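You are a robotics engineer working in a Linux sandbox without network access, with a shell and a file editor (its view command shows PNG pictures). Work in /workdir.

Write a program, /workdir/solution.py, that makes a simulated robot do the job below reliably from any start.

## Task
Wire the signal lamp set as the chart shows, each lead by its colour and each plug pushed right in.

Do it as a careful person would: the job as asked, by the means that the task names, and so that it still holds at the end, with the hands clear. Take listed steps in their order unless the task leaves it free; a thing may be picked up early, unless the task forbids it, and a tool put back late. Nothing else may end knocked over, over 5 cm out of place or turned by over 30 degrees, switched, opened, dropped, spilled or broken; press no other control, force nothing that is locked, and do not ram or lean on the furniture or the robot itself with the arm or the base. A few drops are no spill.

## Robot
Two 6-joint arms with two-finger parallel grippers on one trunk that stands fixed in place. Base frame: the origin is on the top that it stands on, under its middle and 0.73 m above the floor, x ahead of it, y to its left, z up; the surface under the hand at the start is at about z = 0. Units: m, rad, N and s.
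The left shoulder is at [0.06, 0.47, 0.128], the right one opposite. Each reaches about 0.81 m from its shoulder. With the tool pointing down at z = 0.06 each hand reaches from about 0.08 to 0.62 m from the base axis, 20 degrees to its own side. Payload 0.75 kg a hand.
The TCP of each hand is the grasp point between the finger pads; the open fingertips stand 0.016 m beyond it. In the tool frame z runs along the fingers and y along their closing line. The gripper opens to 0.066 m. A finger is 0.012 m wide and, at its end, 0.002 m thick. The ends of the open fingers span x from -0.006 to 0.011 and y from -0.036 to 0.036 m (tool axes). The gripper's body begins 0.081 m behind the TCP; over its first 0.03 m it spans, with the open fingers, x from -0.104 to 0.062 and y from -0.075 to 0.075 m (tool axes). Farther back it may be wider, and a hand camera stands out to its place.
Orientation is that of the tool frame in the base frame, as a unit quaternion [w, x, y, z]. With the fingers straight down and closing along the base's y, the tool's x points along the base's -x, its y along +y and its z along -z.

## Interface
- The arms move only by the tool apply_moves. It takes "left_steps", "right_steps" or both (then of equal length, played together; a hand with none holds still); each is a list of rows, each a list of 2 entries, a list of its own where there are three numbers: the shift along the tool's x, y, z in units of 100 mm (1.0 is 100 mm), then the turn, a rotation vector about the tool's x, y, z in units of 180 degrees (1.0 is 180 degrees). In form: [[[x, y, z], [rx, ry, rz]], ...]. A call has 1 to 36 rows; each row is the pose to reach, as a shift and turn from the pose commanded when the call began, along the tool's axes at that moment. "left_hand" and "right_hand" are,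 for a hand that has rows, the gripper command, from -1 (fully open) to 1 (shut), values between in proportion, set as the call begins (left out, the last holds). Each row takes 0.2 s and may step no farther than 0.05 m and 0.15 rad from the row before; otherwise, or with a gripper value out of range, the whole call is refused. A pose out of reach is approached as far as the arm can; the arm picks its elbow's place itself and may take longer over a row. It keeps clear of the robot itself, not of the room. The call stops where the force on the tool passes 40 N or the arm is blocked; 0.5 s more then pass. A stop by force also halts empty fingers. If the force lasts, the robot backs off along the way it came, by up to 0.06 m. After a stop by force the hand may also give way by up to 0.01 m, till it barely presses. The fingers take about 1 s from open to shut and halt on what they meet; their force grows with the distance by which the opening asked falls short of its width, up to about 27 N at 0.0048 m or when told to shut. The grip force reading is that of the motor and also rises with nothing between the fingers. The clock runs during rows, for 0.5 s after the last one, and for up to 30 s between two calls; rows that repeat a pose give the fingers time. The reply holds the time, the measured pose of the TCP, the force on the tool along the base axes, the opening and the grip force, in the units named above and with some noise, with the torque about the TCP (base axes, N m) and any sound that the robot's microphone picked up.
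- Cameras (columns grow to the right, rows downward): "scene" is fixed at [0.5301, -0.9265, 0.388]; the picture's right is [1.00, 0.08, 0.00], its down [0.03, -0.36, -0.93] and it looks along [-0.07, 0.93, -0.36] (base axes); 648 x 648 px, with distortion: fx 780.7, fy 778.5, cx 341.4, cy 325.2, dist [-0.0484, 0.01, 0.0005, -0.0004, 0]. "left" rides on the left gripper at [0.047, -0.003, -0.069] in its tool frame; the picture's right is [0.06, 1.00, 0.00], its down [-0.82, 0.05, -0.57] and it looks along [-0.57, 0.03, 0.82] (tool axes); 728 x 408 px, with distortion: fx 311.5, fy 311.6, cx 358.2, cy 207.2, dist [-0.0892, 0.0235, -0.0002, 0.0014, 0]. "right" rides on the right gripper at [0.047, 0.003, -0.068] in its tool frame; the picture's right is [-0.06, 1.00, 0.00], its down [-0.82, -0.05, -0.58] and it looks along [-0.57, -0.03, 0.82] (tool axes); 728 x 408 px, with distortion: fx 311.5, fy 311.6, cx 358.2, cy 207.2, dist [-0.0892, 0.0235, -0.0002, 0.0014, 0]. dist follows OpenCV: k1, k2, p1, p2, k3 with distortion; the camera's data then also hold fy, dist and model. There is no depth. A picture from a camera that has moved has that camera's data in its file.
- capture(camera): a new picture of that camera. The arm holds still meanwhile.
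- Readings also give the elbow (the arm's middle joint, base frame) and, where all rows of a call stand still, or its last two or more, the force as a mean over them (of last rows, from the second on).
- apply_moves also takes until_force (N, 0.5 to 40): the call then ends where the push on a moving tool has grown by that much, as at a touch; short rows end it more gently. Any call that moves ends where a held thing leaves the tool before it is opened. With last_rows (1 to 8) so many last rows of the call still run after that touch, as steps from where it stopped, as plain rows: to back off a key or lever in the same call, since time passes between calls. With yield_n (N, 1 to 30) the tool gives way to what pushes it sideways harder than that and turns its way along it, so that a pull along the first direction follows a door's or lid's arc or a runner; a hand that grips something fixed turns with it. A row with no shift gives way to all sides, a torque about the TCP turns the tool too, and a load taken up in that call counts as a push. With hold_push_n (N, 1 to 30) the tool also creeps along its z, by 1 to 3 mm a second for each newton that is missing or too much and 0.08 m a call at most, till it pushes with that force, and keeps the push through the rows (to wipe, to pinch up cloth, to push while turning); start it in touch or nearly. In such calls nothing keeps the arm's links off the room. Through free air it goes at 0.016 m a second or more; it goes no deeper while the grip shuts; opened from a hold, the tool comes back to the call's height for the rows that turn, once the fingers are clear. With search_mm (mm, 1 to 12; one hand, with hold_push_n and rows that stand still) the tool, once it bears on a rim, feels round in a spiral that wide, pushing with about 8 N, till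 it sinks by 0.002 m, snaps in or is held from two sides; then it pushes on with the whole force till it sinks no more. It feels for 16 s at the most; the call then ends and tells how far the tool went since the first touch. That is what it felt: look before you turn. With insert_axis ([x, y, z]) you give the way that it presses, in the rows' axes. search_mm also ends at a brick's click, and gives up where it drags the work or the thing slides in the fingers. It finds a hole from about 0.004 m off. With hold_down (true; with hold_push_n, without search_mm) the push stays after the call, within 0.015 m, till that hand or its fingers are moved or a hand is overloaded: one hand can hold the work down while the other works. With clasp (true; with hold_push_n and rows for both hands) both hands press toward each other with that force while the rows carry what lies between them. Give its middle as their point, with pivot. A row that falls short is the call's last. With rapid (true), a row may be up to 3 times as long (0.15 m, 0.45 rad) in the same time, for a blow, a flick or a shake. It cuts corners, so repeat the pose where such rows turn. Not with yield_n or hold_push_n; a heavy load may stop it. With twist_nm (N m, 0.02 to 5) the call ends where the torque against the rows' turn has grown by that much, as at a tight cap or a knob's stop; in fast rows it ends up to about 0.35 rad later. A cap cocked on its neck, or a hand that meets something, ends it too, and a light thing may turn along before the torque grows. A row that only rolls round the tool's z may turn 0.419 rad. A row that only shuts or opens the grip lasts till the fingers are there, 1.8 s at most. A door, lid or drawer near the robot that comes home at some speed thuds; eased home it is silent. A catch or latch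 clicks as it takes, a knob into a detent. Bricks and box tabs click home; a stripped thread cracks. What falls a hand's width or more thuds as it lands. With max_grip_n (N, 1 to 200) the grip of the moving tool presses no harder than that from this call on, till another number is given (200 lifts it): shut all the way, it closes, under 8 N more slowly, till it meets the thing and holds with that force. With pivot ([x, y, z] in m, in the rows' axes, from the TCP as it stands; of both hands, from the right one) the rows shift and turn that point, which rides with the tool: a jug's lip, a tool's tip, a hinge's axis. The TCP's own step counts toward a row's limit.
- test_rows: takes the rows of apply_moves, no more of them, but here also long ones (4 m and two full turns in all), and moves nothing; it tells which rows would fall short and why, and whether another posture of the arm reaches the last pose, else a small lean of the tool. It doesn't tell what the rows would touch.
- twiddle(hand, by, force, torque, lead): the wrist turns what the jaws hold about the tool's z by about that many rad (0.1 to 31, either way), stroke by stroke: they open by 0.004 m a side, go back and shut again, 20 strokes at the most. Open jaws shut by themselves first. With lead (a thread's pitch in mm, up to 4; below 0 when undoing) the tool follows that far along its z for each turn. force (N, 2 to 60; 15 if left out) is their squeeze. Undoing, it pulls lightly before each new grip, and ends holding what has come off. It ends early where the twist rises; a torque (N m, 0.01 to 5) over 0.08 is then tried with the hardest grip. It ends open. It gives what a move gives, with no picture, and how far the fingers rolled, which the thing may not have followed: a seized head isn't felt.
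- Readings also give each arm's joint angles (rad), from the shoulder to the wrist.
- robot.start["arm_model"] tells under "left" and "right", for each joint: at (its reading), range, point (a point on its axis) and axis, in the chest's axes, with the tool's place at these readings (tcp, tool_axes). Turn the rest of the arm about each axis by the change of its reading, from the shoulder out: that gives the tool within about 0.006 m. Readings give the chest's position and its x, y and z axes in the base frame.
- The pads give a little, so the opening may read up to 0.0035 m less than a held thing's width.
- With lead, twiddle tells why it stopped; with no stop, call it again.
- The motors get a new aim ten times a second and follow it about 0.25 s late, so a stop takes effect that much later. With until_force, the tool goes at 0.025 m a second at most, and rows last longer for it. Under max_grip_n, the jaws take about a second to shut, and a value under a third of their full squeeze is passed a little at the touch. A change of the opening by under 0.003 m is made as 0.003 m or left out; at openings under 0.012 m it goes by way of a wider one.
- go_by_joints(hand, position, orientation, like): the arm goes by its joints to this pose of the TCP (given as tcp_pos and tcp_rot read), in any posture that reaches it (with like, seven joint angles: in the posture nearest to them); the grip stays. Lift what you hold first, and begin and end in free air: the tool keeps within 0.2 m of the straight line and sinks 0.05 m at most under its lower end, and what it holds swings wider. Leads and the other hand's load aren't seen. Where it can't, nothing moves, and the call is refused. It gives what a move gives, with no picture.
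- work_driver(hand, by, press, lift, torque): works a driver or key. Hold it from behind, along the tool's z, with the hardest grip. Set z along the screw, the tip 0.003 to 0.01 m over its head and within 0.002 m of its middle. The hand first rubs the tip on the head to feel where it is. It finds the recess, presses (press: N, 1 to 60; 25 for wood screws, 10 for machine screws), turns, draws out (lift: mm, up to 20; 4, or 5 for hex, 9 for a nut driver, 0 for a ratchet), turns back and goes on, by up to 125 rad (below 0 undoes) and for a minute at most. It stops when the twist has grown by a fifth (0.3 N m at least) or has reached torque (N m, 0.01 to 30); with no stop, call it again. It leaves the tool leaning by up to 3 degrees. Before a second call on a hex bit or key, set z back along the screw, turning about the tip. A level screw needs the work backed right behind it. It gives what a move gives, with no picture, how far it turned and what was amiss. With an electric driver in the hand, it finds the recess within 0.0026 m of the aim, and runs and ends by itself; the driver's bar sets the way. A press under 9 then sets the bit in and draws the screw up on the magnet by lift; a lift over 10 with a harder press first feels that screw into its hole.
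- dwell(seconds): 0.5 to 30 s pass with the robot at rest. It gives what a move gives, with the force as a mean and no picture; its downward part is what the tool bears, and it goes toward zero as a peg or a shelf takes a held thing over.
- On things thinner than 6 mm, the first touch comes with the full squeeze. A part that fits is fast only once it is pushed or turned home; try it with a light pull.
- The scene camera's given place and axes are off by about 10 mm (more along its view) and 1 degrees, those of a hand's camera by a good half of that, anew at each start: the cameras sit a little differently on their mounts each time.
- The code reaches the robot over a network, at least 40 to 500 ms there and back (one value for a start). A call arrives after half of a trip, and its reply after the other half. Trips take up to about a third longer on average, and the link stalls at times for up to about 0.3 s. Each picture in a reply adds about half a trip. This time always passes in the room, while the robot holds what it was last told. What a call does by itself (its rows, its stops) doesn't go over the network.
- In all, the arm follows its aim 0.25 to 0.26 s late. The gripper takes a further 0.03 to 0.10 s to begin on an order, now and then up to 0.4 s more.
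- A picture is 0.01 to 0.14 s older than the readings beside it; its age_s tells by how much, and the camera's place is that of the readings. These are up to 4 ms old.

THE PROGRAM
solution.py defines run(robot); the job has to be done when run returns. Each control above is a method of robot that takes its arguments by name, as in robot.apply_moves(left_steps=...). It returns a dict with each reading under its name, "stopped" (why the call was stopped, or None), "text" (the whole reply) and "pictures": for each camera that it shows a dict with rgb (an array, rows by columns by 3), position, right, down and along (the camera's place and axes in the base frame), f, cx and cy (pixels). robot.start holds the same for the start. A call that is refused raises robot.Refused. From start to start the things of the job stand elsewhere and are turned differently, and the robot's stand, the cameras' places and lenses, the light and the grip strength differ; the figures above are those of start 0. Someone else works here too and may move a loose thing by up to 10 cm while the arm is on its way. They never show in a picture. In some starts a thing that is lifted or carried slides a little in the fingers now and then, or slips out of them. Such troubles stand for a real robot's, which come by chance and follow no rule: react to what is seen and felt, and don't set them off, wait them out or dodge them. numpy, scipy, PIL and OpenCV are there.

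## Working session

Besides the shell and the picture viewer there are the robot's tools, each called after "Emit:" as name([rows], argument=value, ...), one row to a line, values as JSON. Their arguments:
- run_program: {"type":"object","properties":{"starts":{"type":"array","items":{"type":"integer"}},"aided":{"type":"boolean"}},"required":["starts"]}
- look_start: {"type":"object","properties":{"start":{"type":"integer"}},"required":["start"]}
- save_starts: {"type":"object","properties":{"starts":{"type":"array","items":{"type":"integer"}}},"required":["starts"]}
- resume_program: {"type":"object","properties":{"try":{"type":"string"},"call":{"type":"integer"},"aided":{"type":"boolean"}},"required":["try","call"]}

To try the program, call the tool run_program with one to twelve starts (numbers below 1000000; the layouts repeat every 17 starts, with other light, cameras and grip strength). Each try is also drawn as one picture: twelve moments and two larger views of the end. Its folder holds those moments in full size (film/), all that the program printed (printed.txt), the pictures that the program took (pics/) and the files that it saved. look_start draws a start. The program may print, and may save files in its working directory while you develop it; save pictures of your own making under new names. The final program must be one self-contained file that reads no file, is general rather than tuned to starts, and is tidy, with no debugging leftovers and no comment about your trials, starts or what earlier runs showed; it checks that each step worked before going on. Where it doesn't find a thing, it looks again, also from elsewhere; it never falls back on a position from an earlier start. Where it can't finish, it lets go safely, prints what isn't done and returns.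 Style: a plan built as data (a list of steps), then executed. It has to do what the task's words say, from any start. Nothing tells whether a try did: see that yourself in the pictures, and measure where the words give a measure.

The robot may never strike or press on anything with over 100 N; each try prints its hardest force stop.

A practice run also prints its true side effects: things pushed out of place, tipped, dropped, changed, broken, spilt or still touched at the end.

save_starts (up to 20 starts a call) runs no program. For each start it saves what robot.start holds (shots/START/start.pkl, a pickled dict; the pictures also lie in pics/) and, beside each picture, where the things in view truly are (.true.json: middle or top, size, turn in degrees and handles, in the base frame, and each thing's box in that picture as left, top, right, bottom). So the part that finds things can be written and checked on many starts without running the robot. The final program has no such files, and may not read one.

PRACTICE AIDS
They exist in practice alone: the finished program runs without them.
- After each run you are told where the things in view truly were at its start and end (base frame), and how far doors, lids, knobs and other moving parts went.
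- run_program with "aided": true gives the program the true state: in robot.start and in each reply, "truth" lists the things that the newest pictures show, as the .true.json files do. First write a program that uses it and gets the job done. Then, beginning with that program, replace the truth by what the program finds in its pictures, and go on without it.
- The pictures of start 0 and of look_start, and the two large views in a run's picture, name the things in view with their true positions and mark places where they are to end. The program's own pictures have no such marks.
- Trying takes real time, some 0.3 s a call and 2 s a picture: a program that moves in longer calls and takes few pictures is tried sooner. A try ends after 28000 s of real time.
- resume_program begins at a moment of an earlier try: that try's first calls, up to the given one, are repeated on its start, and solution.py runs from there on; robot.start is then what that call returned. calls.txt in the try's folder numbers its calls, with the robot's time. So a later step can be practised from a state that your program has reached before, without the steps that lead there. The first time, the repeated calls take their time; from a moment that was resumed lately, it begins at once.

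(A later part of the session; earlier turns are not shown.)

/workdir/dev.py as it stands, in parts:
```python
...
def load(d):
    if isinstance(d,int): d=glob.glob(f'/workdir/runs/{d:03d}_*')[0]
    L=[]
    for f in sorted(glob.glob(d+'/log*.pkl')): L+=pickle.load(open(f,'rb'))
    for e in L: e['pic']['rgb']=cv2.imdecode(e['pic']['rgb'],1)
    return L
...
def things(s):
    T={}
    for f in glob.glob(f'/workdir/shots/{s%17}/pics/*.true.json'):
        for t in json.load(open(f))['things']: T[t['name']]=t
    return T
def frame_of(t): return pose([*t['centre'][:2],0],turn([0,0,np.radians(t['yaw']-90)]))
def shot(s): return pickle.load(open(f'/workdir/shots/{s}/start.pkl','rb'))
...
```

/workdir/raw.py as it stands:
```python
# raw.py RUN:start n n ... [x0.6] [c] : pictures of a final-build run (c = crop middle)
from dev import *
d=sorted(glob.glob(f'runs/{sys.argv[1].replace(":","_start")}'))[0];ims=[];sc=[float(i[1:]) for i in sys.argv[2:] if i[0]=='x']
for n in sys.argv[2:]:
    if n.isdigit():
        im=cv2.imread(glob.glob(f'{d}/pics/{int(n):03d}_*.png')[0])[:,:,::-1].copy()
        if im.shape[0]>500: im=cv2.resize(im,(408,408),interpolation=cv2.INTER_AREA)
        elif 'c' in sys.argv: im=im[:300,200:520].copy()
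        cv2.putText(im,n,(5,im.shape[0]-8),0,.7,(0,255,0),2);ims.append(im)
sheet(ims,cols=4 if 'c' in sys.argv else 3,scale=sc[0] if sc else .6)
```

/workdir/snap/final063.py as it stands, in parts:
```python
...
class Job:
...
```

View /workdir/v/a.png

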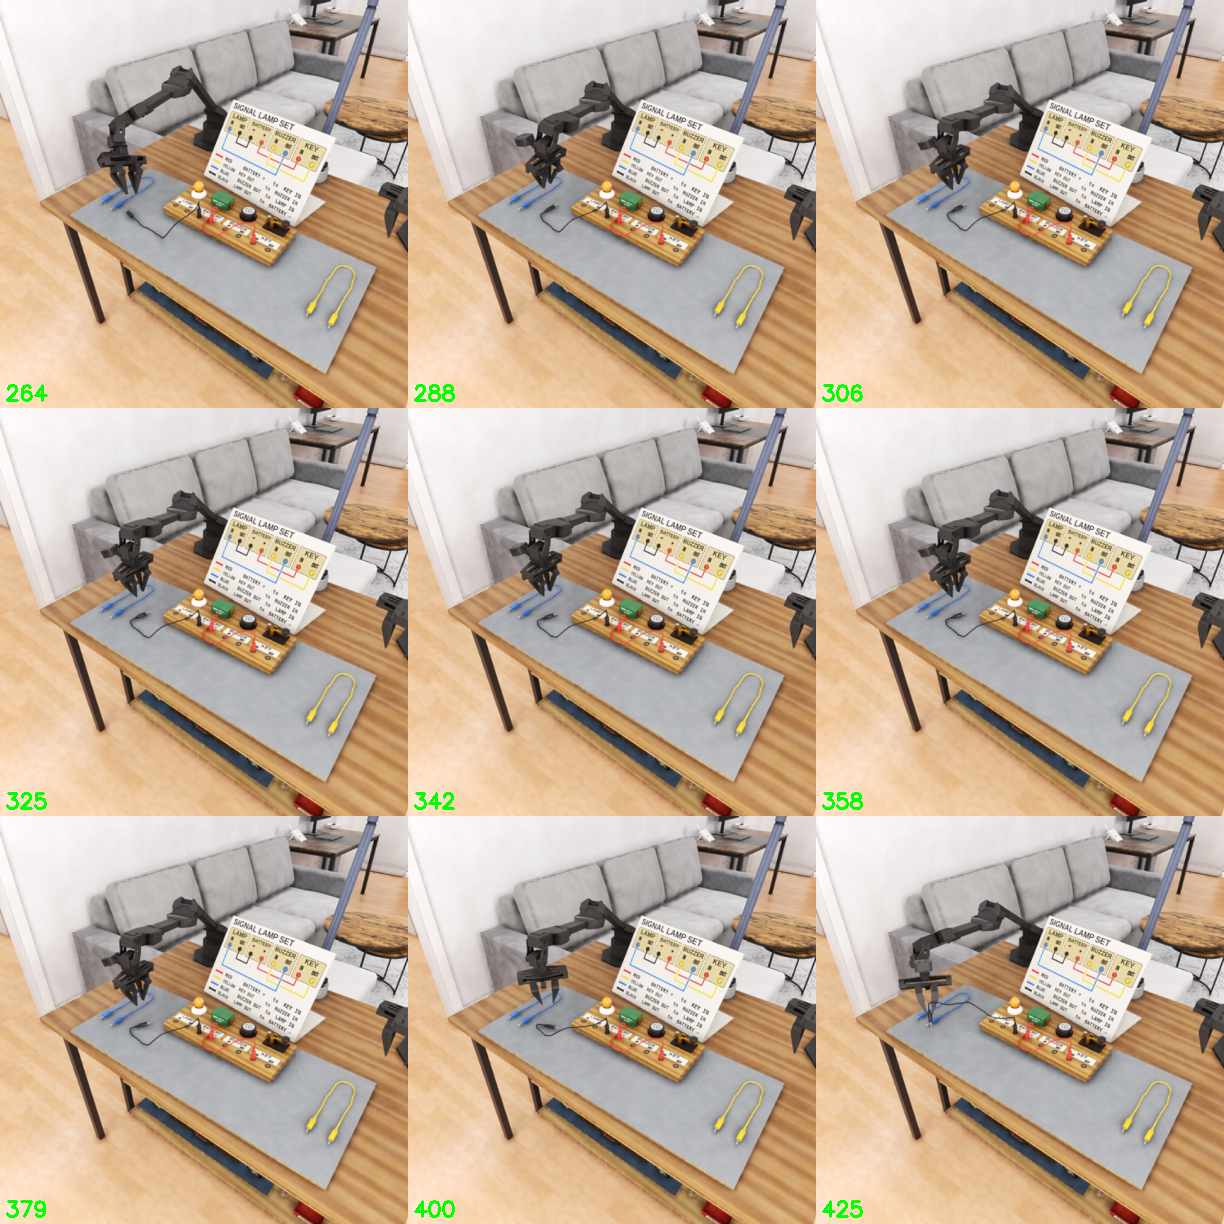

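```bash
cd /workdir && python raw.py 064:527041 404 406 408 417 418 420 427 429 431 433 441 469 x0.6
```

```text
(no output)
```

View /workdir/v/a.png

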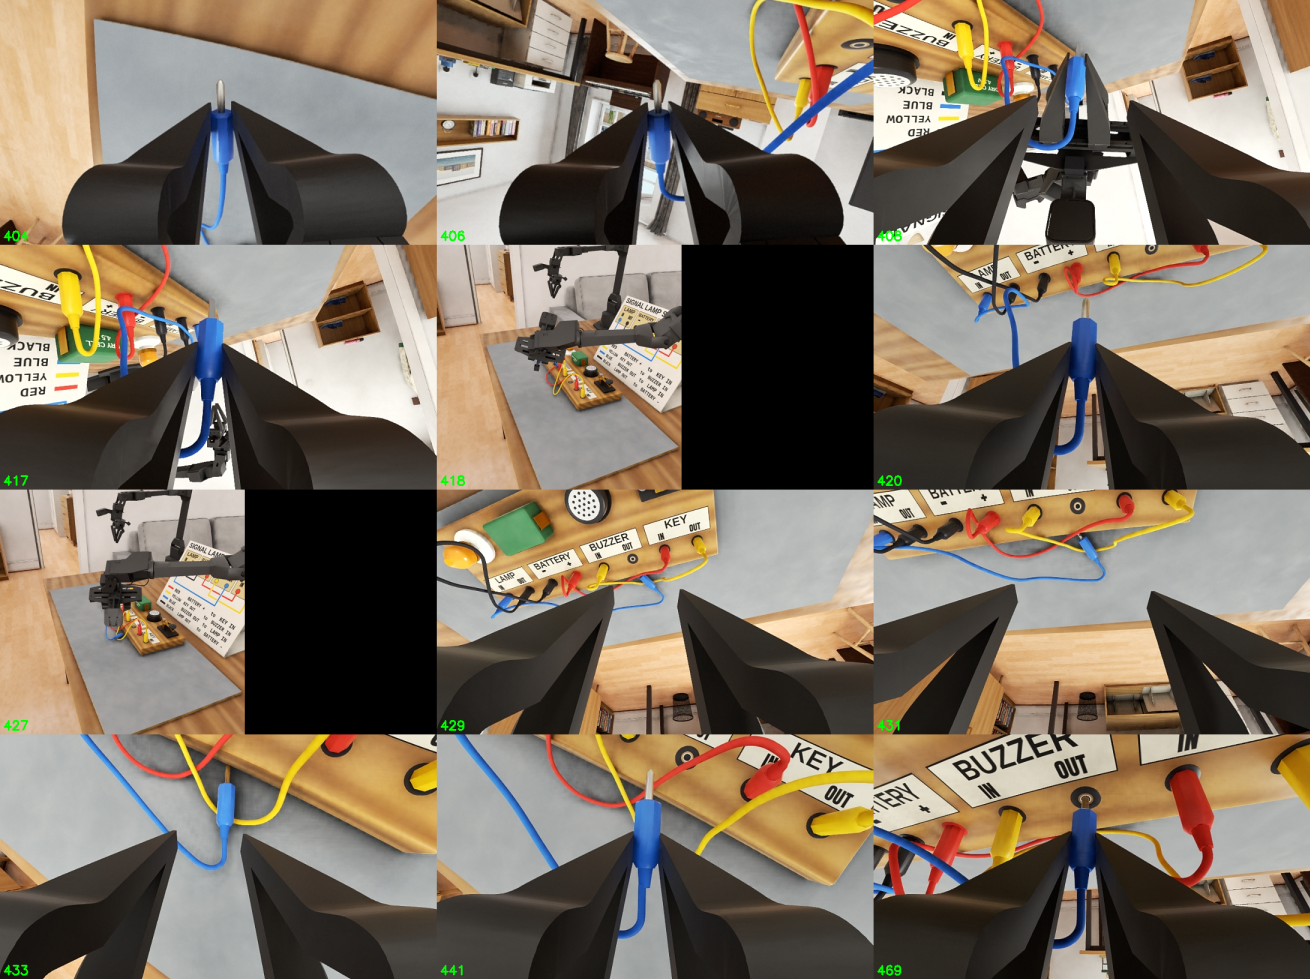

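Emit:
run_program(starts=[51006,93508,153009,221010,289011,374012,459013,561014,646015,731016,833000,935001])

```text
start 51006: the program ran to its end; ended at 914 s after 464 calls; force stops 0; side effects: none; picture: runs/065_start51006/film.png
truly, at the start (base frame, m): red lead middle [0.419, -0.321, 0.012]; red plug middle [0.532, -0.357, 0.015], turned 86.0 degrees; red plug middle [0.536, -0.301, 0.015], turned 86.0 degrees; yellow lead middle [0.483, 0.316, 0.012]; yellow plug middle [0.596, 0.28, 0.015], turned 86.0 degrees; yellow plug middle [0.6, 0.336, 0.015], turned 86.0 degrees; blue lead middle [0.436, -0.432, 0.012]; blue plug middle [0.549, -0.468, 0.015], turned 86.0 degrees; blue plug middle [0.553, -0.412, 0.015], turned 86.0 degrees; black lead middle [0.451, 0.208, 0.012]; black plug middle [0.563, 0.172, 0.015], turned 86.0 degrees; black plug middle [0.567, 0.228, 0.015], turned 86.0 degrees; wiring chart middle [0.176, -0.018, 0.133], turned 90.0 degrees; signal lamp set middle [0.429, -0.056, 0.049], turned 86.0 degrees; signal project board middle [0.514, -0.062, 0.005], turned 86.0 degrees
truly, at the end (base frame, m): red lead middle [0.501, 0.003, 0.053]; red plug middle [0.487, 0.063, 0.049], turned -129.0 degrees; red plug middle [0.477, -0.084, 0.049], turned -14.0 degrees; yellow lead middle [0.511, 0.029, 0.068]; yellow plug middle [0.48, -0.034, 0.049], turned -142.0 degrees; yellow plug middle [0.49, 0.111, 0.049], turned -130.0 degrees; blue lead middle [0.491, -0.105, 0.063]; blue plug middle [0.483, 0.014, 0.049], turned -123.0 degrees; blue plug middle [0.467, -0.23, 0.049], turned -34.0 degrees; black lead middle [0.489, -0.102, 0.069]; black plug middle [0.474, -0.132, 0.049], turned 160.0 degrees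; black plug middle [0.47, -0.182, 0.049], turned 98.0 degrees; signal lamp set middle [0.429, -0.056, 0.049], turned 86.0 degrees; signal project board middle [0.514, -0.062, 0.005], turned 86.0 degrees
All plugs are in and have snapped home.

start 93508: the program ran to its end; ended at 1014 s after 524 calls; force stops 0; side effects: none; picture: runs/065_start93508/film.png
truly, at the start (base frame, m): red lead middle [0.374, -0.273, 0.012]; red plug middle [0.481, -0.324, 0.015], turned 78.0 degrees; red plug middle [0.493, -0.269, 0.015], turned 78.0 degrees; yellow lead middle [0.527, 0.349, 0.012]; yellow plug middle [0.634, 0.298, 0.015], turned 78.0 degrees; yellow plug middle [0.646, 0.352, 0.015], turned 78.0 degrees; blue lead middle [0.376, -0.385, 0.012]; blue plug middle [0.482, -0.437, 0.015], turned 78.0 degrees; blue plug middle [0.494, -0.382, 0.015], turned 78.0 degrees; black lead middle [0.48, 0.247, 0.012]; black plug middle [0.587, 0.195, 0.015], turned 78.0 degrees; black plug middle [0.598, 0.25, 0.015], turned 78.0 degrees; signal lamp set middle [0.421, -0.012, 0.049], turned 78.0 degrees; wiring chart middle [0.178, 0.059, 0.133], turned 79.0 degrees; signal project board middle [0.504, -0.03, 0.005], turned 78.0 degrees
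truly, at the end (base frame, m): red lead middle [0.507, 0.024, 0.05]; red plug middle [0.495, 0.098, 0.049], turned -157.0 degrees; red plug middle [0.465, -0.046, 0.049], turned -28.0 degrees; yellow lead middle [0.445, 0.073, 0.076]; yellow plug middle [0.475, 0.002, 0.049], turned -141.0 degrees; yellow plug middle [0.506, 0.145, 0.049], turned 130.0 degrees; blue lead middle [0.475, -0.074, 0.056]; blue plug middle [0.485, 0.049, 0.049], turned -129.0 degrees; blue plug middle [0.434, -0.189, 0.049], turned -39.0 degrees; black lead middle [0.489, -0.12, 0.064]; black plug middle [0.455, -0.093, 0.049], turned 153.0 degrees; black plug middle [0.444, -0.142, 0.049], turned -58.0 degrees
Trying to put a black plug into LAMP OUT: the plug slipped from the fingers
All plugs are in and have snapped home.

start 153009: the program ran to its end; ended at 1026 s after 432 calls; force stops 0; side effects: none; picture: runs/065_start153009/film.png
truly, at the start (base frame, m): red lead middle [0.436, -0.248, 0.012]; red plug middle [0.551, -0.276, 0.015], turned 90.0 degrees; red plug middle [0.551, -0.22, 0.015], turned 90.0 degrees; yellow lead middle [0.455, 0.392, 0.012]; yellow plug middle [0.57, 0.364, 0.015], turned 90.0 degrees; yellow plug middle [0.57, 0.42, 0.015], turned 90.0 degrees; blue lead middle [0.461, -0.358, 0.012]; blue plug middle [0.576, -0.386, 0.015], turned 90.0 degrees; blue plug middle [0.576, -0.33, 0.015], turned 90.0 degrees; black lead middle [0.43, 0.282, 0.012]; black plug middle [0.545, 0.254, 0.015], turned 90.0 degrees; black plug middle [0.545, 0.31, 0.015], turned 90.0 degrees; wiring chart middle [0.168, -0.083, 0.133], turned 91.0 degrees; signal lamp set middle [0.427, 0.017, 0.049], turned 90.0 degrees; signal project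 board middle [0.512, 0.017, 0.005], turned 90.0 degrees
truly, at the end (base frame, m): red lead middle [0.491, 0.032, 0.055]; red plug middle [0.476, 0.14, 0.049], turned 0.0 degrees; red plug middle [0.476, -0.008, 0.049], turned -24.0 degrees; yellow lead middle [0.507, 0.099, 0.061]; yellow plug middle [0.476, 0.042, 0.049], turned -140.0 degrees; yellow plug middle [0.476, 0.188, 0.049], turned -34.0 degrees; blue lead middle [0.474, -0.026, 0.068]; blue plug middle [0.476, 0.09, 0.049], turned -107.0 degrees; blue plug middle [0.477, -0.154, 0.049], turned -27.0 degrees; black lead middle [0.418, -0.072, 0.122]; black plug middle [0.476, -0.056, 0.049], turned 172.0 degrees; black plug middle [0.477, -0.106, 0.049], turned 116.0 degrees; wiring chart middle [0.168, -0.083, 0.133], turned 91.0 degrees
All plugs are in and have snapped home.

start 221010: the program ran to its end; ended at 972 s after 473 calls; force stops 0; side effects: none; picture: runs/065_start221010/film.png
truly, at the start (base frame, m): red lead middle [0.46, -0.314, 0.012]; red plug middle [0.575, -0.341, 0.015], turned 90.0 degrees; red plug middle [0.575, -0.285, 0.015], turned 90.0 degrees; yellow lead middle [0.476, 0.326, 0.012]; yellow plug middle [0.591, 0.299, 0.015], turned 90.0 degrees; yellow plug middle [0.591, 0.355, 0.015], turned 90.0 degrees; blue lead middle [0.486, -0.424, 0.012]; blue plug middle [0.601, -0.451, 0.015], turned 90.0 degrees; blue plug middle [0.6, -0.395, 0.015], turned 90.0 degrees; black lead middle [0.452, 0.216, 0.012]; black plug middle [0.567, 0.189, 0.015], turned 90.0 degrees; black plug middle [0.567, 0.245, 0.015], turned 90.0 degrees; wiring chart middle [0.179, -0.038, 0.133], turned 87.0 degrees; signal lamp set middle [0.45, -0.049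, 0.049], turned 90.0 degrees; signal project board middle [0.535, -0.049, 0.005], turned 90.0 degrees
truly, at the end (base frame, m): red lead middle [0.522, -0.027, 0.051]; red plug middle [0.499, 0.074, 0.049], turned -79.0 degrees; red plug middle [0.5, -0.074, 0.049], turned -26.0 degrees; yellow lead middle [0.525, 0.034, 0.07]; yellow plug middle [0.5, -0.024, 0.049], turned -142.0 degrees; yellow plug middle [0.499, 0.122, 0.049], turned -35.0 degrees; blue lead middle [0.496, -0.091, 0.075]; blue plug middle [0.5, 0.024, 0.049], turned -72.0 degrees; blue plug middle [0.501, -0.22, 0.049], turned -33.0 degrees; black lead middle [0.447, -0.147, 0.131]; black plug middle [0.5, -0.122, 0.049], turned 166.0 degrees; black plug middle [0.501, -0.172, 0.049], turned 109.0 degrees; signal lamp set middle [0.45, -0.049, 0.049], turned 90.0 degrees; signal project board middle [0.535, -0.049, 0.005], turned 90.0 degrees
All plugs are in and have snapped home.

start 289011: the program ran to its end; ended at 934 s after 502 calls; force stops 0; side effects: none; picture: runs/065_start289011/film.png
truly, at the start (base frame, m): red lead middle [0.43, -0.221, 0.012]; red plug middle [0.54, -0.262, 0.015], turned 83.0 degrees; red plug middle [0.547, -0.206, 0.015], turned 83.0 degrees; yellow lead middle [0.523, 0.413, 0.012]; yellow plug middle [0.634, 0.372, 0.015], turned 83.0 degrees; yellow plug middle [0.641, 0.427, 0.015], turned 83.0 degrees; blue lead middle [0.441, -0.333, 0.012]; blue plug middle [0.553, -0.374, 0.015], turned 83.0 degrees; blue plug middle [0.559, -0.318, 0.015], turned 83.0 degrees; black lead middle [0.486, 0.306, 0.012]; black plug middle [0.597, 0.265, 0.015], turned 83.0 degrees; black plug middle [0.603, 0.321, 0.015],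 turned 83.0 degrees; wiring chart middle [0.207, -0.028, 0.133], turned 82.0 degrees; signal lamp set middle [0.452, 0.043, 0.049], turned 83.0 degrees; signal project board middle [0.536, 0.034, 0.005], turned 83.0 degrees
truly, at the end (base frame, m): red lead middle [0.524, 0.061, 0.052]; red plug middle [0.515, 0.16, 0.049], turned -110.0 degrees; red plug middle [0.498, 0.013, 0.049], turned -28.0 degrees; yellow lead middle [0.535, 0.116, 0.06]; yellow plug middle [0.504, 0.062, 0.049], turned -120.0 degrees; yellow plug middle [0.521, 0.208, 0.049], turned -45.0 degrees; blue lead middle [0.509, 0.005, 0.069]; blue plug middle [0.509, 0.111, 0.049], turned -116.0 degrees; blue plug middle [0.481, -0.132, 0.049], turned -41.0 degrees; black lead middle [0.43, -0.041, 0.113]; black plug middle [0.493, -0.035, 0.049], turned 159.0 degrees; black plug middle [0.487, -0.085, 0.049], turned 109.0 degrees; signal lamp set middle [0.451, 0.043, 0.049], turned 83.0 degrees
All plugs are in and have snapped home.

start 374012: the program ran to its end; ended at 951 s after 489 calls; force stops 0; side effects: none; picture: runs/065_start374012/film.png
truly, at the start (base frame, m): red lead middle [0.389, -0.29, 0.012]; red plug middle [0.499, -0.334, 0.015], turned 82.0 degrees; red plug middle [0.506, -0.279, 0.015], turned 82.0 degrees; yellow lead middle [0.497, 0.341, 0.012]; yellow plug middle [0.607, 0.297, 0.015], turned 82.0 degrees; yellow plug middle [0.615, 0.352, 0.015], turned 82.0 degrees; blue lead middle [0.398, -0.403, 0.012]; blue plug middle [0.508, -0.447, 0.015], turned 82.0 degrees; blue plug middle [0.516, -0.391, 0.015], turned 82.0 degrees; black lead middle [0.457, 0.235, 0.012]; black plug middle [0.567, 0.191, 0.015], turned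 82.0 degrees; black plug middle [0.575, 0.247, 0.015], turned 82.0 degrees; signal lamp set middle [0.417, -0.027, 0.049], turned 82.0 degrees; signal project board middle [0.501, -0.039, 0.005], turned 82.0 degrees; wiring chart middle [0.188, 0.08, 0.133], turned 79.0 degrees
truly, at the end (base frame, m): red lead middle [0.456, 0.005, 0.066]; red plug middle [0.484, 0.088, 0.049], turned -152.0 degrees; red plug middle [0.463, -0.059, 0.049], turned -23.0 degrees; yellow lead middle [0.42, 0.073, 0.098]; yellow plug middle [0.47, -0.009, 0.052], turned 101.0 degrees; yellow plug middle [0.49, 0.136, 0.049], turned 178.0 degrees; blue lead middle [0.457, -0.076, 0.073]; blue plug middle [0.476, 0.039, 0.05], turned -126.0 degrees; blue plug middle [0.443, -0.203, 0.049], turned -37.0 degrees; black lead middle [0.4, -0.107, 0.124]; black plug middle [0.456, -0.106, 0.049], turned 158.0 degrees; black plug middle [0.449, -0.156, 0.049], turned 105.0 degrees; wiring chart middle [0.188, 0.08, 0.133], turned 79.0 degrees; signal lamp set middle [0.417, -0.027, 0.049], turned 82.0 degrees; signal project board middle [0.501, -0.039, 0.005], turned 82.0 degrees
All plugs are in and have snapped home.

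start 459013: the program ran to its end; ended at 848 s after 445 calls; force stops 0; side effects: none; picture: runs/065_start459013/film.png
truly, at the start (base frame, m): red lead middle [0.474, -0.243, 0.012]; red plug middle [0.591, -0.261, 0.015], turned 95.0 degrees; red plug middle [0.586, -0.205, 0.015], turned 95.0 degrees; yellow lead middle [0.438, 0.396, 0.012]; yellow plug middle [0.555, 0.378, 0.015], turned 95.0 degrees; yellow plug middle [0.55, 0.434, 0.015], turned 95.0 degrees; blue lead middle [0.508, -0.35, 0.012]; blue plug middle [0.625, -0.368, 0.015], turned 95.0 degrees; blue plug middle [0.62, -0.313, 0.015], turned 95.0 degrees; black lead middle [0.423, 0.285, 0.012]; black plug middle [0.54, 0.267, 0.015], turned 95.0 degrees; black plug middle [0.535, 0.322, 0.015], turned 95.0 degrees; wiring chart middle [0.173, -0.033, 0.133], turned 98.0 degrees; signal lamp set middle [0.442, 0.02, 0.049], turned 95.0 degrees; signal project board middle [0.527, 0.028, 0.005], turned 95.0 degrees
truly, at the end (base frame, m): red lead middle [0.512, 0.044, 0.053]; red plug middle [0.481, 0.147, 0.049], turned 9.0 degrees; red plug middle [0.494, 0.0, 0.049], turned -7.0 degrees; yellow lead middle [0.519, 0.101, 0.057]; yellow plug middle [0.49, 0.05, 0.049], turned -133.0 degrees; yellow plug middle [0.477, 0.195, 0.049], turned -16.0 degrees; blue lead middle [0.497, -0.024, 0.075]; blue plug middle [0.486, 0.097, 0.049], turned -67.0 degrees; blue plug middle [0.507, -0.146, 0.049], turned -20.0 degrees; black lead middle [0.44, -0.074, 0.121]; black plug middle [0.498, -0.048, 0.049], turned 171.0 degrees; black plug middle [0.503, -0.098, 0.049], turned 119.0 degrees; signal lamp set middle [0.442, 0.02, 0.049], turned 95.0 degrees
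All plugs are in and have snapped home.

start 561014: the program ran to its end; ended at 1992 s after 944 calls; force stops 0; side effects: none; picture: runs/065_start561014/film.png
truly, at the start (base frame, m): red lead middle [0.427, -0.287, 0.012]; red plug middle [0.54, -0.321, 0.015], turned 87.0 degrees; red plug middle [0.543, -0.265, 0.015], turned 87.0 degrees; yellow lead middle [0.48, 0.351, 0.012]; yellow plug middle [0.594, 0.317, 0.015], turned 87.0 degrees; yellow plug middle [0.597, 0.373, 0.015], turned 87.0 degrees; blue lead middle [0.445, -0.398, 0.012]; blue plug middle [0.559, -0.432, 0.015], turned 87.0 degrees; blue plug middle [0.562, -0.376, 0.015], turned 87.0 degrees; black lead middle [0.45, 0.242, 0.012]; black plug middle [0.563, 0.208, 0.015], turned 87.0 degrees; black plug middle [0.566, 0.264, 0.015], turned 87.0 degrees; wiring chart middle [0.189, -0.049, 0.133], turned 89.0 degrees; signal lamp set middle [0.432, -0.022, 0.049], turned 87.0 degrees; signal project board middle [0.517, -0.027, 0.005], turned 87.0 degrees
truly, at the end (base frame, m): red lead middle [0.503, 0.049, 0.054]; red plug middle [0.486, 0.099, 0.049], turned -136.0 degrees; red plug middle [0.479, -0.049, 0.049], turned -16.0 degrees; yellow lead middle [0.509, 0.038, 0.085]; yellow plug middle [0.488, 0.147, 0.049], turned 167.0 degrees; yellow plug middle [0.482, 0.001, 0.049], turned -146.0 degrees; blue lead middle [0.476, -0.072, 0.073]; blue plug middle [0.484, 0.049, 0.049], turned -118.0 degrees; blue plug middle [0.473, -0.195, 0.049], turned -29.0 degrees; black lead middle [0.492, -0.071, 0.077]; black plug middle [0.477, -0.097, 0.049], turned 160.0 degrees; black plug middle [0.475, -0.147, 0.049], turned 165.0 degrees; signal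 lamp set middle [0.431, -0.022, 0.049], turned 87.0 degrees
Trying to put a black plug into LAMP OUT: no hand can take the black plug
Trying to put a black plug into LAMP OUT: no hand can take the black plug
Trying to put a black plug into LAMP OUT: no hand can take the black plug
Trying to put a black plug into LAMP OUT: no hand can take the black plug
Trying to put a black plug into LAMP OUT: no hand can take the black plug
Trying to push the black plug in LAMP OUT right in: no plug stands in the socket
Trying to push the black plug in LAMP OUT right in: no plug stands in the socket
Trying to push the black plug in LAMP OUT right in: no plug stands in the socket
Trying to put a black plug into LAMP OUT: the black plug is not where it was seen
All plugs are in and have snapped home.

start 646015: the program ran to its end; ended at 863 s after 446 calls; force stops 0; side effects: none; picture: runs/065_start646015/film.png
truly, at the start (base frame, m): red lead middle [0.417, -0.329, 0.012]; red plug middle [0.531, -0.359, 0.015], turned 89.0 degrees; red plug middle [0.532, -0.304, 0.015], turned 89.0 degrees; yellow lead middle [0.453, 0.311, 0.012]; yellow plug middle [0.567, 0.28, 0.015], turned 89.0 degrees; yellow plug middle [0.568, 0.336, 0.015], turned 89.0 degrees; blue lead middle [0.438, -0.439, 0.012]; blue plug middle [0.553, -0.47, 0.015], turned 89.0 degrees; blue plug middle [0.554, -0.414, 0.015], turned 89.0 degrees; black lead middle [0.425, 0.201, 0.012]; black plug middle [0.539, 0.17, 0.015], turned 89.0 degrees; black plug middle [0.541, 0.226, 0.015], turned 89.0 degrees; wiring chart middle [0.17, 0.049, 0.133], turned 91.0 degrees; signal lamp set middle [0.415, -0.063, 0.049], turned 89.0 degrees; signal project board middle [0.5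, -0.066, 0.005], turned 89.0 degrees
truly, at the end (base frame, m): red lead middle [0.423, 0.01, 0.073]; red plug middle [0.468, 0.058, 0.049], turned -131.0 degrees; red plug middle [0.464, -0.09, 0.049], turned -9.0 degrees; yellow lead middle [0.496, 0.019, 0.063]; yellow plug middle [0.465, -0.04, 0.049], turned -126.0 degrees; yellow plug middle [0.469, 0.106, 0.049], turned -28.0 degrees; blue lead middle [0.467, -0.092, 0.07]; blue plug middle [0.466, 0.008, 0.049], turned 117.0 degrees; blue plug middle [0.46, -0.236, 0.049], turned -30.0 degrees; black lead middle [0.461, -0.099, 0.104]; black plug middle [0.462, -0.138, 0.049], turned 162.0 degrees; black plug middle [0.461, -0.188, 0.049], turned 108.0 degrees; signal lamp set middle [0.414, -0.063, 0.049], turned 89.0 degrees; signal project board middle [0.5, -0.066, 0.005], turned 89.0 degrees
All plugs are in and have snapped home.

start 731016: the program ran to its end; ended at 929 s after 454 calls; force stops 0; side effects: none; picture: runs/065_start731016/film.png
truly, at the start (base frame, m): red lead middle [0.431, -0.283, 0.012]; red plug middle [0.547, -0.303, 0.015], turned 94.0 degrees; red plug middle [0.543, -0.247, 0.015], turned 94.0 degrees; yellow lead middle [0.405, 0.357, 0.012]; yellow plug middle [0.522, 0.337, 0.015], turned 94.0 degrees; yellow plug middle [0.518, 0.393, 0.015], turned 94.0 degrees; blue lead middle [0.463, -0.391, 0.012]; blue plug middle [0.58, -0.411, 0.015], turned 94.0 degrees; blue plug middle [0.576, -0.355, 0.015], turned 94.0 degrees; black lead middle [0.388, 0.245, 0.012]; black plug middle [0.505, 0.225, 0.015], turned 94.0 degrees; black plug middle [0.501, 0.281, 0.015], turned 94.0 degrees; wiring chart middle [0.18, 0.005, 0.133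], turned 95.0 degrees; signal lamp set middle [0.403, -0.019, 0.049], turned 94.0 degrees; signal project board middle [0.488, -0.013, 0.005], turned 94.0 degrees
truly, at the end (base frame, m): red lead middle [0.407, 0.061, 0.072]; red plug middle [0.444, 0.107, 0.049], turned -131.0 degrees; red plug middle [0.455, -0.041, 0.049], turned -18.0 degrees; yellow lead middle [0.475, 0.069, 0.062]; yellow plug middle [0.451, 0.009, 0.049], turned -133.0 degrees; yellow plug middle [0.441, 0.155, 0.049], turned -33.0 degrees; blue lead middle [0.464, -0.072, 0.08]; blue plug middle [0.447, 0.057, 0.049], turned -100.0 degrees; blue plug middle [0.465, -0.186, 0.049], turned -24.0 degrees; black lead middle [0.478, -0.067, 0.069]; black plug middle [0.458, -0.088, 0.049], turned 166.0 degrees; black plug middle [0.461, -0.138, 0.049], turned -152.0 degrees; signal lamp set middle [0.403, -0.019, 0.049], turned 94.0 degrees
Trying to push the yellow plug in BUZZER IN right in: the plug did not snap home
All plugs are in and have snapped home.

start 833000: the program ran to its end; ended at 912 s after 459 calls; force stops 0; side effects: none; picture: runs/065_start833000/film.png
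truly, at the start (base frame, m): red lead middle [0.368, -0.309, 0.012]; red plug middle [0.477, -0.355, 0.015], turned 81.0 degrees; red plug middle [0.486, -0.3, 0.015], turned 81.0 degrees; yellow lead middle [0.492, 0.32, 0.012]; yellow plug middle [0.601, 0.273, 0.015], turned 81.0 degrees; yellow plug middle [0.61, 0.329, 0.015], turned 81.0 degrees; blue lead middle [0.375, -0.421, 0.012]; blue plug middle [0.484, -0.468, 0.015], turned 81.0 degrees; blue plug middle [0.493, -0.412, 0.015], turned 81.0 degrees; black lead middle [0.449, 0.215, 0.012]; black plug middle [0.558, 0.169, 0.015], turned 81.0 degrees; black plug middle [0.567, 0.224, 0.015], turned 81.0 degrees; wiring chart middle [0.16, -0.028, 0.133], turned 81.0 degrees; signal lamp set middle [0.403, -0.046, 0.049], turned 81.0 degrees; signal project board middle [0.487, -0.06, 0.005], turned 81.0 degrees
truly, at the end (base frame, m): red lead middle [0.489, -0.004, 0.055]; red plug middle [0.471, 0.068, 0.049], turned -135.0 degrees; red plug middle [0.447, -0.078, 0.049], turned -15.0 degrees; yellow lead middle [0.456, 0.013, 0.071]; yellow plug middle [0.455, -0.029, 0.049], turned -150.0 degrees; yellow plug middle [0.478, 0.115, 0.049], turned -92.0 degrees; blue lead middle [0.45, -0.081, 0.071]; blue plug middle [0.463, 0.019, 0.049], turned 110.0 degrees; blue plug middle [0.424, -0.222, 0.049], turned -36.0 degrees; black lead middle [0.44, -0.087, 0.091]; black plug middle [0.44, -0.126, 0.049], turned 154.0 degrees; black plug middle [0.432, -0.175, 0.049], turned 151.0 degrees; signal lamp set middle [0.402, -0.046, 0.049], turned 81.0 degrees; signal project board middle [0.486, -0.06, 0.005], turned 81.0 degrees
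All plugs are in and have snapped home.

start 935001: the program ran to its end; ended at 1034 s after 489 calls; force stops 0; side effects: none; picture: runs/065_start935001/film.png
truly, at the start (base frame, m): red lead middle [0.382, -0.283, 0.012]; red plug middle [0.493, -0.322, 0.015], turned 84.0 degrees; red plug middle [0.499, -0.267, 0.015], turned 84.0 degrees; yellow lead middle [0.468, 0.352, 0.012]; yellow plug middle [0.579, 0.312, 0.015], turned 84.0 degrees; yellow plug middle [0.585, 0.368, 0.015], turned 84.0 degrees; blue lead middle [0.395, -0.395, 0.012]; blue plug middle [0.507, -0.434, 0.015], turned 84.0 degrees; blue plug middle [0.512, -0.379, 0.015], turned 84.0 degrees; black lead middle [0.432, 0.245, 0.012]; black plug middle [0.543, 0.205, 0.015], turned 84.0 degrees; black plug middle [0.549, 0.261, 0.015], turned 84.0 degrees; wiring chart middle [0.158, -0.084, 0.133], turned 86.0 degrees; signal lamp set middle [0.401, -0.018, 0.049], turned 84.0 degrees; signal project board middle [0.485, -0.027, 0.005], turned 84.0 degrees
truly, at the end (base frame, m): red lead middle [0.462, -0.005, 0.058]; red plug middle [0.462, 0.099, 0.049], turned -112.0 degrees; red plug middle [0.447, -0.048, 0.049], turned -26.0 degrees; yellow lead middle [0.486, 0.056, 0.061]; yellow plug middle [0.452, 0.002, 0.049], turned -123.0 degrees; yellow plug middle [0.467, 0.147, 0.049], turned -38.0 degrees; blue lead middle [0.455, -0.063, 0.07]; blue plug middle [0.457, 0.05, 0.049], turned -113.0 degrees; blue plug middle [0.432, -0.193, 0.049], turned -35.0 degrees; black lead middle [0.379, -0.113, 0.118]; black plug middle [0.442, -0.096, 0.049], turned 158.0 degrees; black plug middle [0.437, -0.145, 0.049], turned -127.0 degrees; signal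 lamp set middle [0.4, -0.018, 0.049], turned 84.0 degrees; wiring chart middle [0.158, -0.084, 0.133], turned 86.0 degrees; signal project board middle [0.485, -0.027, 0.005], turned 84.0 degrees
Trying to push the blue plug in BUZZER OUT right in: the plug did not snap home
Trying to push the blue plug in BUZZER OUT right in: the plug did not snap home
All plugs are in and have snapped home.
```

```bash
cd /workdir; cmp solution.py snap/final063.py && echo same; for s in 374012 561014 93508; do ls runs/065_start$s/pics | grep png | tail -n +30 | tr '\n' ' ' | sed 's/\.png//g;s/_left/L/g;s/_right/R/g;s/_scene/S/g'; echo; echo; done
```

```text
same
120R 129R 131R 134L 144L 145S 148L 150L 157L 174S 176L 180L 188L 191L 193R 201R 202S 205R 207R 213R 224S 226L 228L 236L 238L 240R 248R 250S 253R 255R 262R 272S 273S 275L 278L 287L 289L 291R 300R 301S 304R 306R 314R 318R 324R 341S 343L 345L 353L 360L 364L 370L 374L 375S 378L 380L 385L 402S 404R 407R 415R 422R 426R 428S 431R 433R 440R 458S 460R 462R 469R 471R 473L 481L 482S 485L 487L 490L 492L 495L 497L 500L 502L 505L 507L 514L 534R 

120S 123L 125L 131L 142S 144L 148L 155L 158L 160R 169R 170S 173R 175R 181R 200S 202L 204L 212L 214L 216R 224L 226R 238S 240L 242L 255S 258L 260L 273S 275L 277L 290S 293L 295L 310S 313L 315L 317L 330S 333L 335L 348S 351L 353L 366S 369L 371L 386S 389L 391L 393L 406S 408L 410L 422S 425L 427L 439S 442L 444L 458S 461L 463L 465L 477S 479L 481L 493S 496L 498L 511S 514L 516L 530S 533L 535L 537L 549S 551L 553L 565S 567L 569L 581S 584L 586L 606S 609L 611L 614S 616L 619L 626L 632L 636L 638S 641L 643L 650L 659S 661L 663L 670L 676S 678L 680L 688L 695L 699L 700S 703L 705L 711L 720S 722R 725R 732R 738R 742R 744S 747R 749R 756R 780S 782R 784R 791R 793R 795L 802L 803S 806L 808L 813L 824R 825S 828L 830L 832L 835R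 838L 850S 853L 855L 857L 859L 872S 874L 876L 878L 881R 884L 887S 889L 891L 893L 895L 898R 901L 904R 907L 909L 922S 924L 926L 928L 935L 937L 939R 949R 951S 954R 956R 959R 961R 967R 986R 

112S 115L 117L 123L 146S 148L 152L 159L 162L 164R 172R 173S 176R 178R 186R 205S 207L 209L 212R 216L 223L 229S 232L 234L 242L 249S 251L 253L 261L 266S 268L 271R 275R 282R 290R 294R 296S 299R 301R 307R 325S 327L 330S 332L 335L 342L 350L 354L 356S 359L 361L 364L 366L 374L 396S 398L 400L 407L 413L 418L 419S 422L 424L 430L 447S 449R 452R 459R 465R 470R 472S 475R 477R 485R 505S 507R 509R 516R 518R 520L 529L 530S 533L 535L 542L 545L 551L 568R 
```

```bash
cd /workdir && python raw.py 065:374012 272 275 287 289 291 300 301 304 306 314 318 324 378 485 534 x0.6; cp v/a.png v/b.png; python raw.py 065:561014 214 216 224 226 238 240 242 255 258 260 273 277 606 609 611 x0.6
```

```text
(no output)
```

View /workdir/v/b.png

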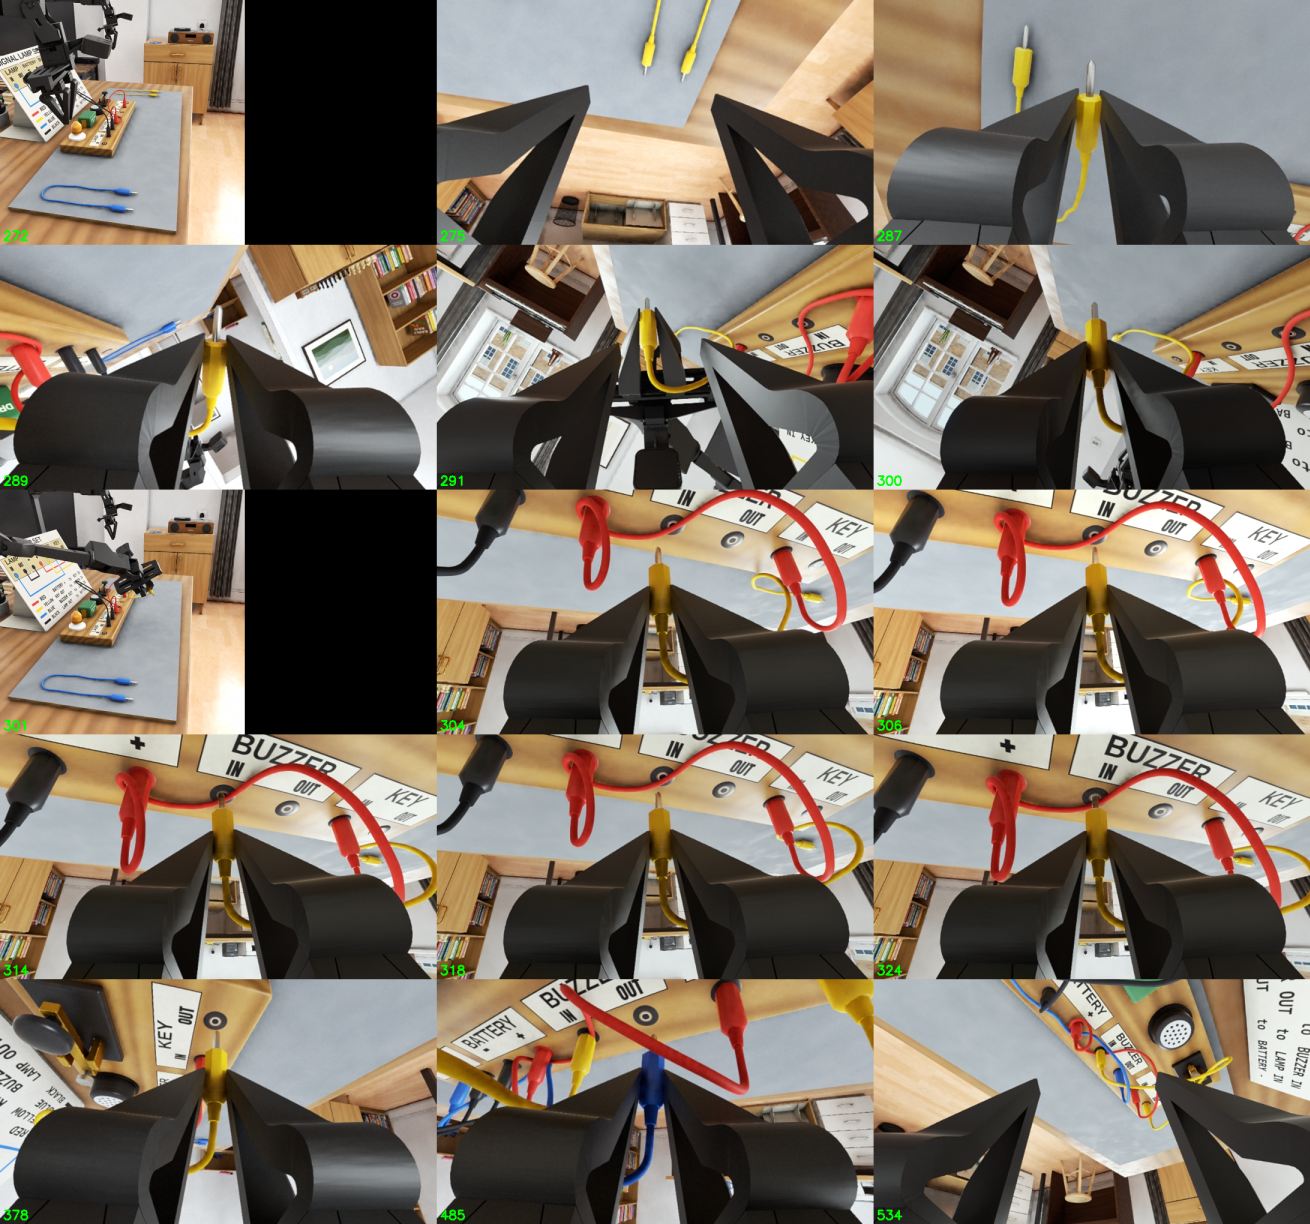

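View /workdir/v/a.png

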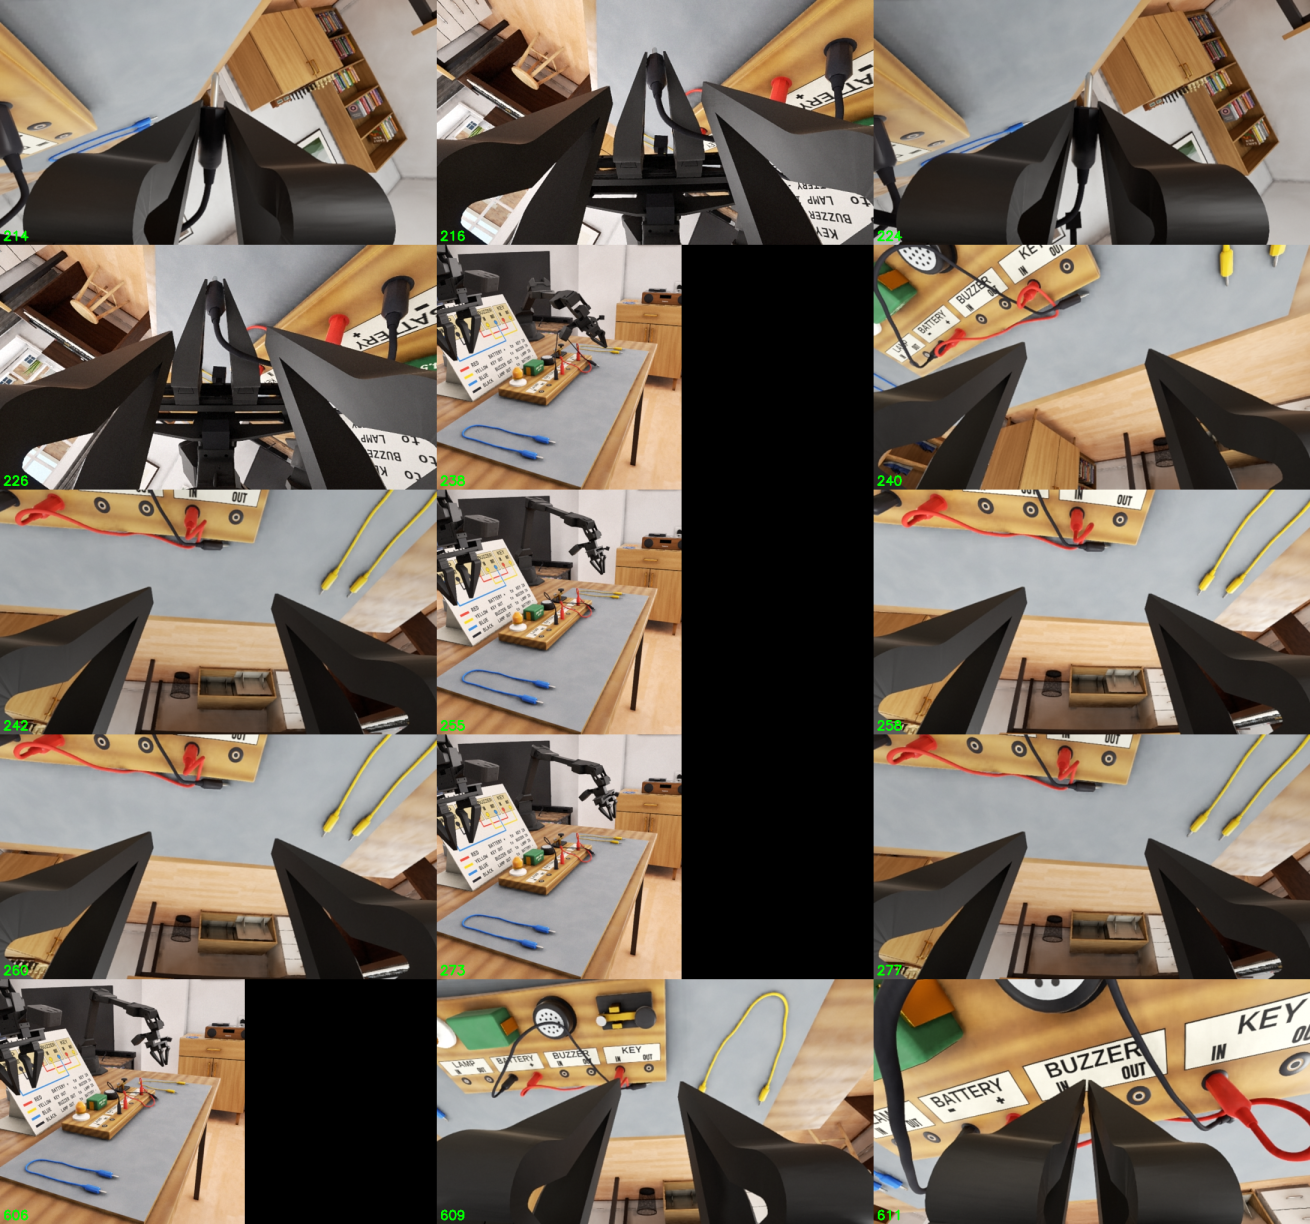

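```bash
cd /workdir; cat > t_sweep.py <<'E'
from dev import *
def job(s):
    class R:
        start=shot(s)
        def capture(self,camera): return self.start
    j=Job(R());T=things(s);b=j.bench
    b.set=frame_of(T['signal lamp set']);b.filled={3:'red',6:'red',2:'black',1:'black'}
    for r in ('062','060','057','058'):
        for d in glob.glob(f'runs/{r}_start*'):
            if int(d.split('start')[1])%17==s and b.chart is None:
                S=pickle.load(open(d+'/states.pkl','rb'));st=S[sorted(S)[60]]
                st=eval(st) if isinstance(st,str) else st
                j.st=st
                return j
    return j
if __name__=='__main__':
    j=job(12);print(str(j.st)[:1500])
E
python t_sweep.py; cat src/x_main.py; sed -n 1,109p src/x_log.py | grep -n -i -A22 "def state"; for d in runs/06[345]_*; do python - $d <<'E'
import sys,glob,os
n=sorted(os.path.basename(f)[:-4] for f in glob.glob(sys.argv[1]+'/pics/*.png'))
k=[a for a,b in zip(n,n[1:]) if 'scene' in a and 'scene' in b]
if k: print(sys.argv[1],int(sys.argv[1].split('start')[1])%17,k)
E
done
```

```text
{'job': {'home': set(), 'wiring': ['blue', 'black', 'black', 'red', 'yellow', 'blue', 'red', 'yellow'], 'lying': {'red': [<dev.Plug object at 0x7f4243eb5160>], 'black': [<dev.Plug object at 0x7f424467f250>, <dev.Plug object at 0x7f424467f610>], 'yellow': [<dev.Plug object at 0x7f424468be10>, <dev.Plug object at 0x7f424468bce0>], 'blue': [<dev.Plug object at 0x7f424468db50>, <dev.Plug object at 0x7f42446c18c0>]}, 'mistaken': [], 'scene_frame': array([[-0.674 ,  0.6158, -0.408 ,  0.9282],
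       [ 0.7386,  0.5523, -0.3865,  0.2903],
       [-0.0127, -0.5619, -0.8271,  0.8979],
       [ 0.    ,  0.    ,  0.    ,  1.    ]]), 'carried': 'red', 'troubled': False}, 'bench': {'state': array([ 0.4256, -0.0256, -0.1323, -0.0067, -0.0025, -0.0011,  0.043 , -0.0234,  0.0081,  0.0248, -0.0113, -0.0107, -0.0652, -0.0412, -0.0106]), 'doubt': array([[ 0.    , -0.    , -0.    ,  0.    , -0.    , -0.    , -0.    , -0.    ,  0.    , -0.    , -0.    , -0.    ,  0.    ,  0.    , -0.    ],
       [-0.    ,  0.    ,  0.    ,  0.    ,  0.    ,  0.    ,  0.    ,  0.    ,  0.    ,  0.    , -0.    , -0.    ,  0.    , -0.    ,  0.    ],
       [-0.    ,  0.    ,  0.    ,  0.    ,  0.    ,  0.    , -0.    ,  0.    , -0.    ,  0.    , -0.    , -0.    ,  0.    ,  0.    , -0.    ],
       [ 0.    ,  0.    ,  0.    ,  0.    , -0.    ,  0.    , -0.    ,  0.    ,  0.    ,  0.    , -0.    , -0.    ,  0.    ,  0.    ,  0.    ],
       [-0.    ,  0.    ,  0.    , -0.    ,  0.    ,  0.    ,  0.    , -0.    , -0.  
_ex=execute;UNTIL=None
def execute(job,step):
    if RESTORE and job.wiring and (step in SURVEY or step.arguments and step.arguments[1] in job.home):return True
    r=_ex(job,step)
    if UNTIL in job.home:TROUBLES.extend([0]*MOST);raise Abort('done')
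    return r
DROP=0;RNG=[None];DROPS=[]
_am=Spy.apply_moves
def apply_moves(s,**k):
    r=_am(s,**k);side='left' if 'left_steps' in k else 'right';h=J[0].hands[side=='right'];t=MOVES[-1]['tag']
    if RNG[0] is None:RNG[0]=np.random.default_rng(int(1e4*s.start['left_tcp_pos'][0])+int(LOG[0]['pic']['f']*100))
    if h.held and r[side+'_grip_width']>.009 and not r['stopped'] and len(DROPS)<4 and not any(w in t for w in('shove','grip','bear','let_up','lay_down')) and RNG[0].random()<DROP:
        DROPS.append(t);say('!! DROP',t);print('DROP',t.split('/')[-2:],end=' ');z=[[[0,0,0],[0,0,0]]]
        _am(s,**{side+'_steps':z,side+'_hand':0.4});r=_am(s,**{side+'_steps':z,side+'_hand':1})
    return r
Spy.apply_moves=apply_moves
runs/063_start250 12 ['271_scene']
runs/065_start374012 12 ['272_scene']
```

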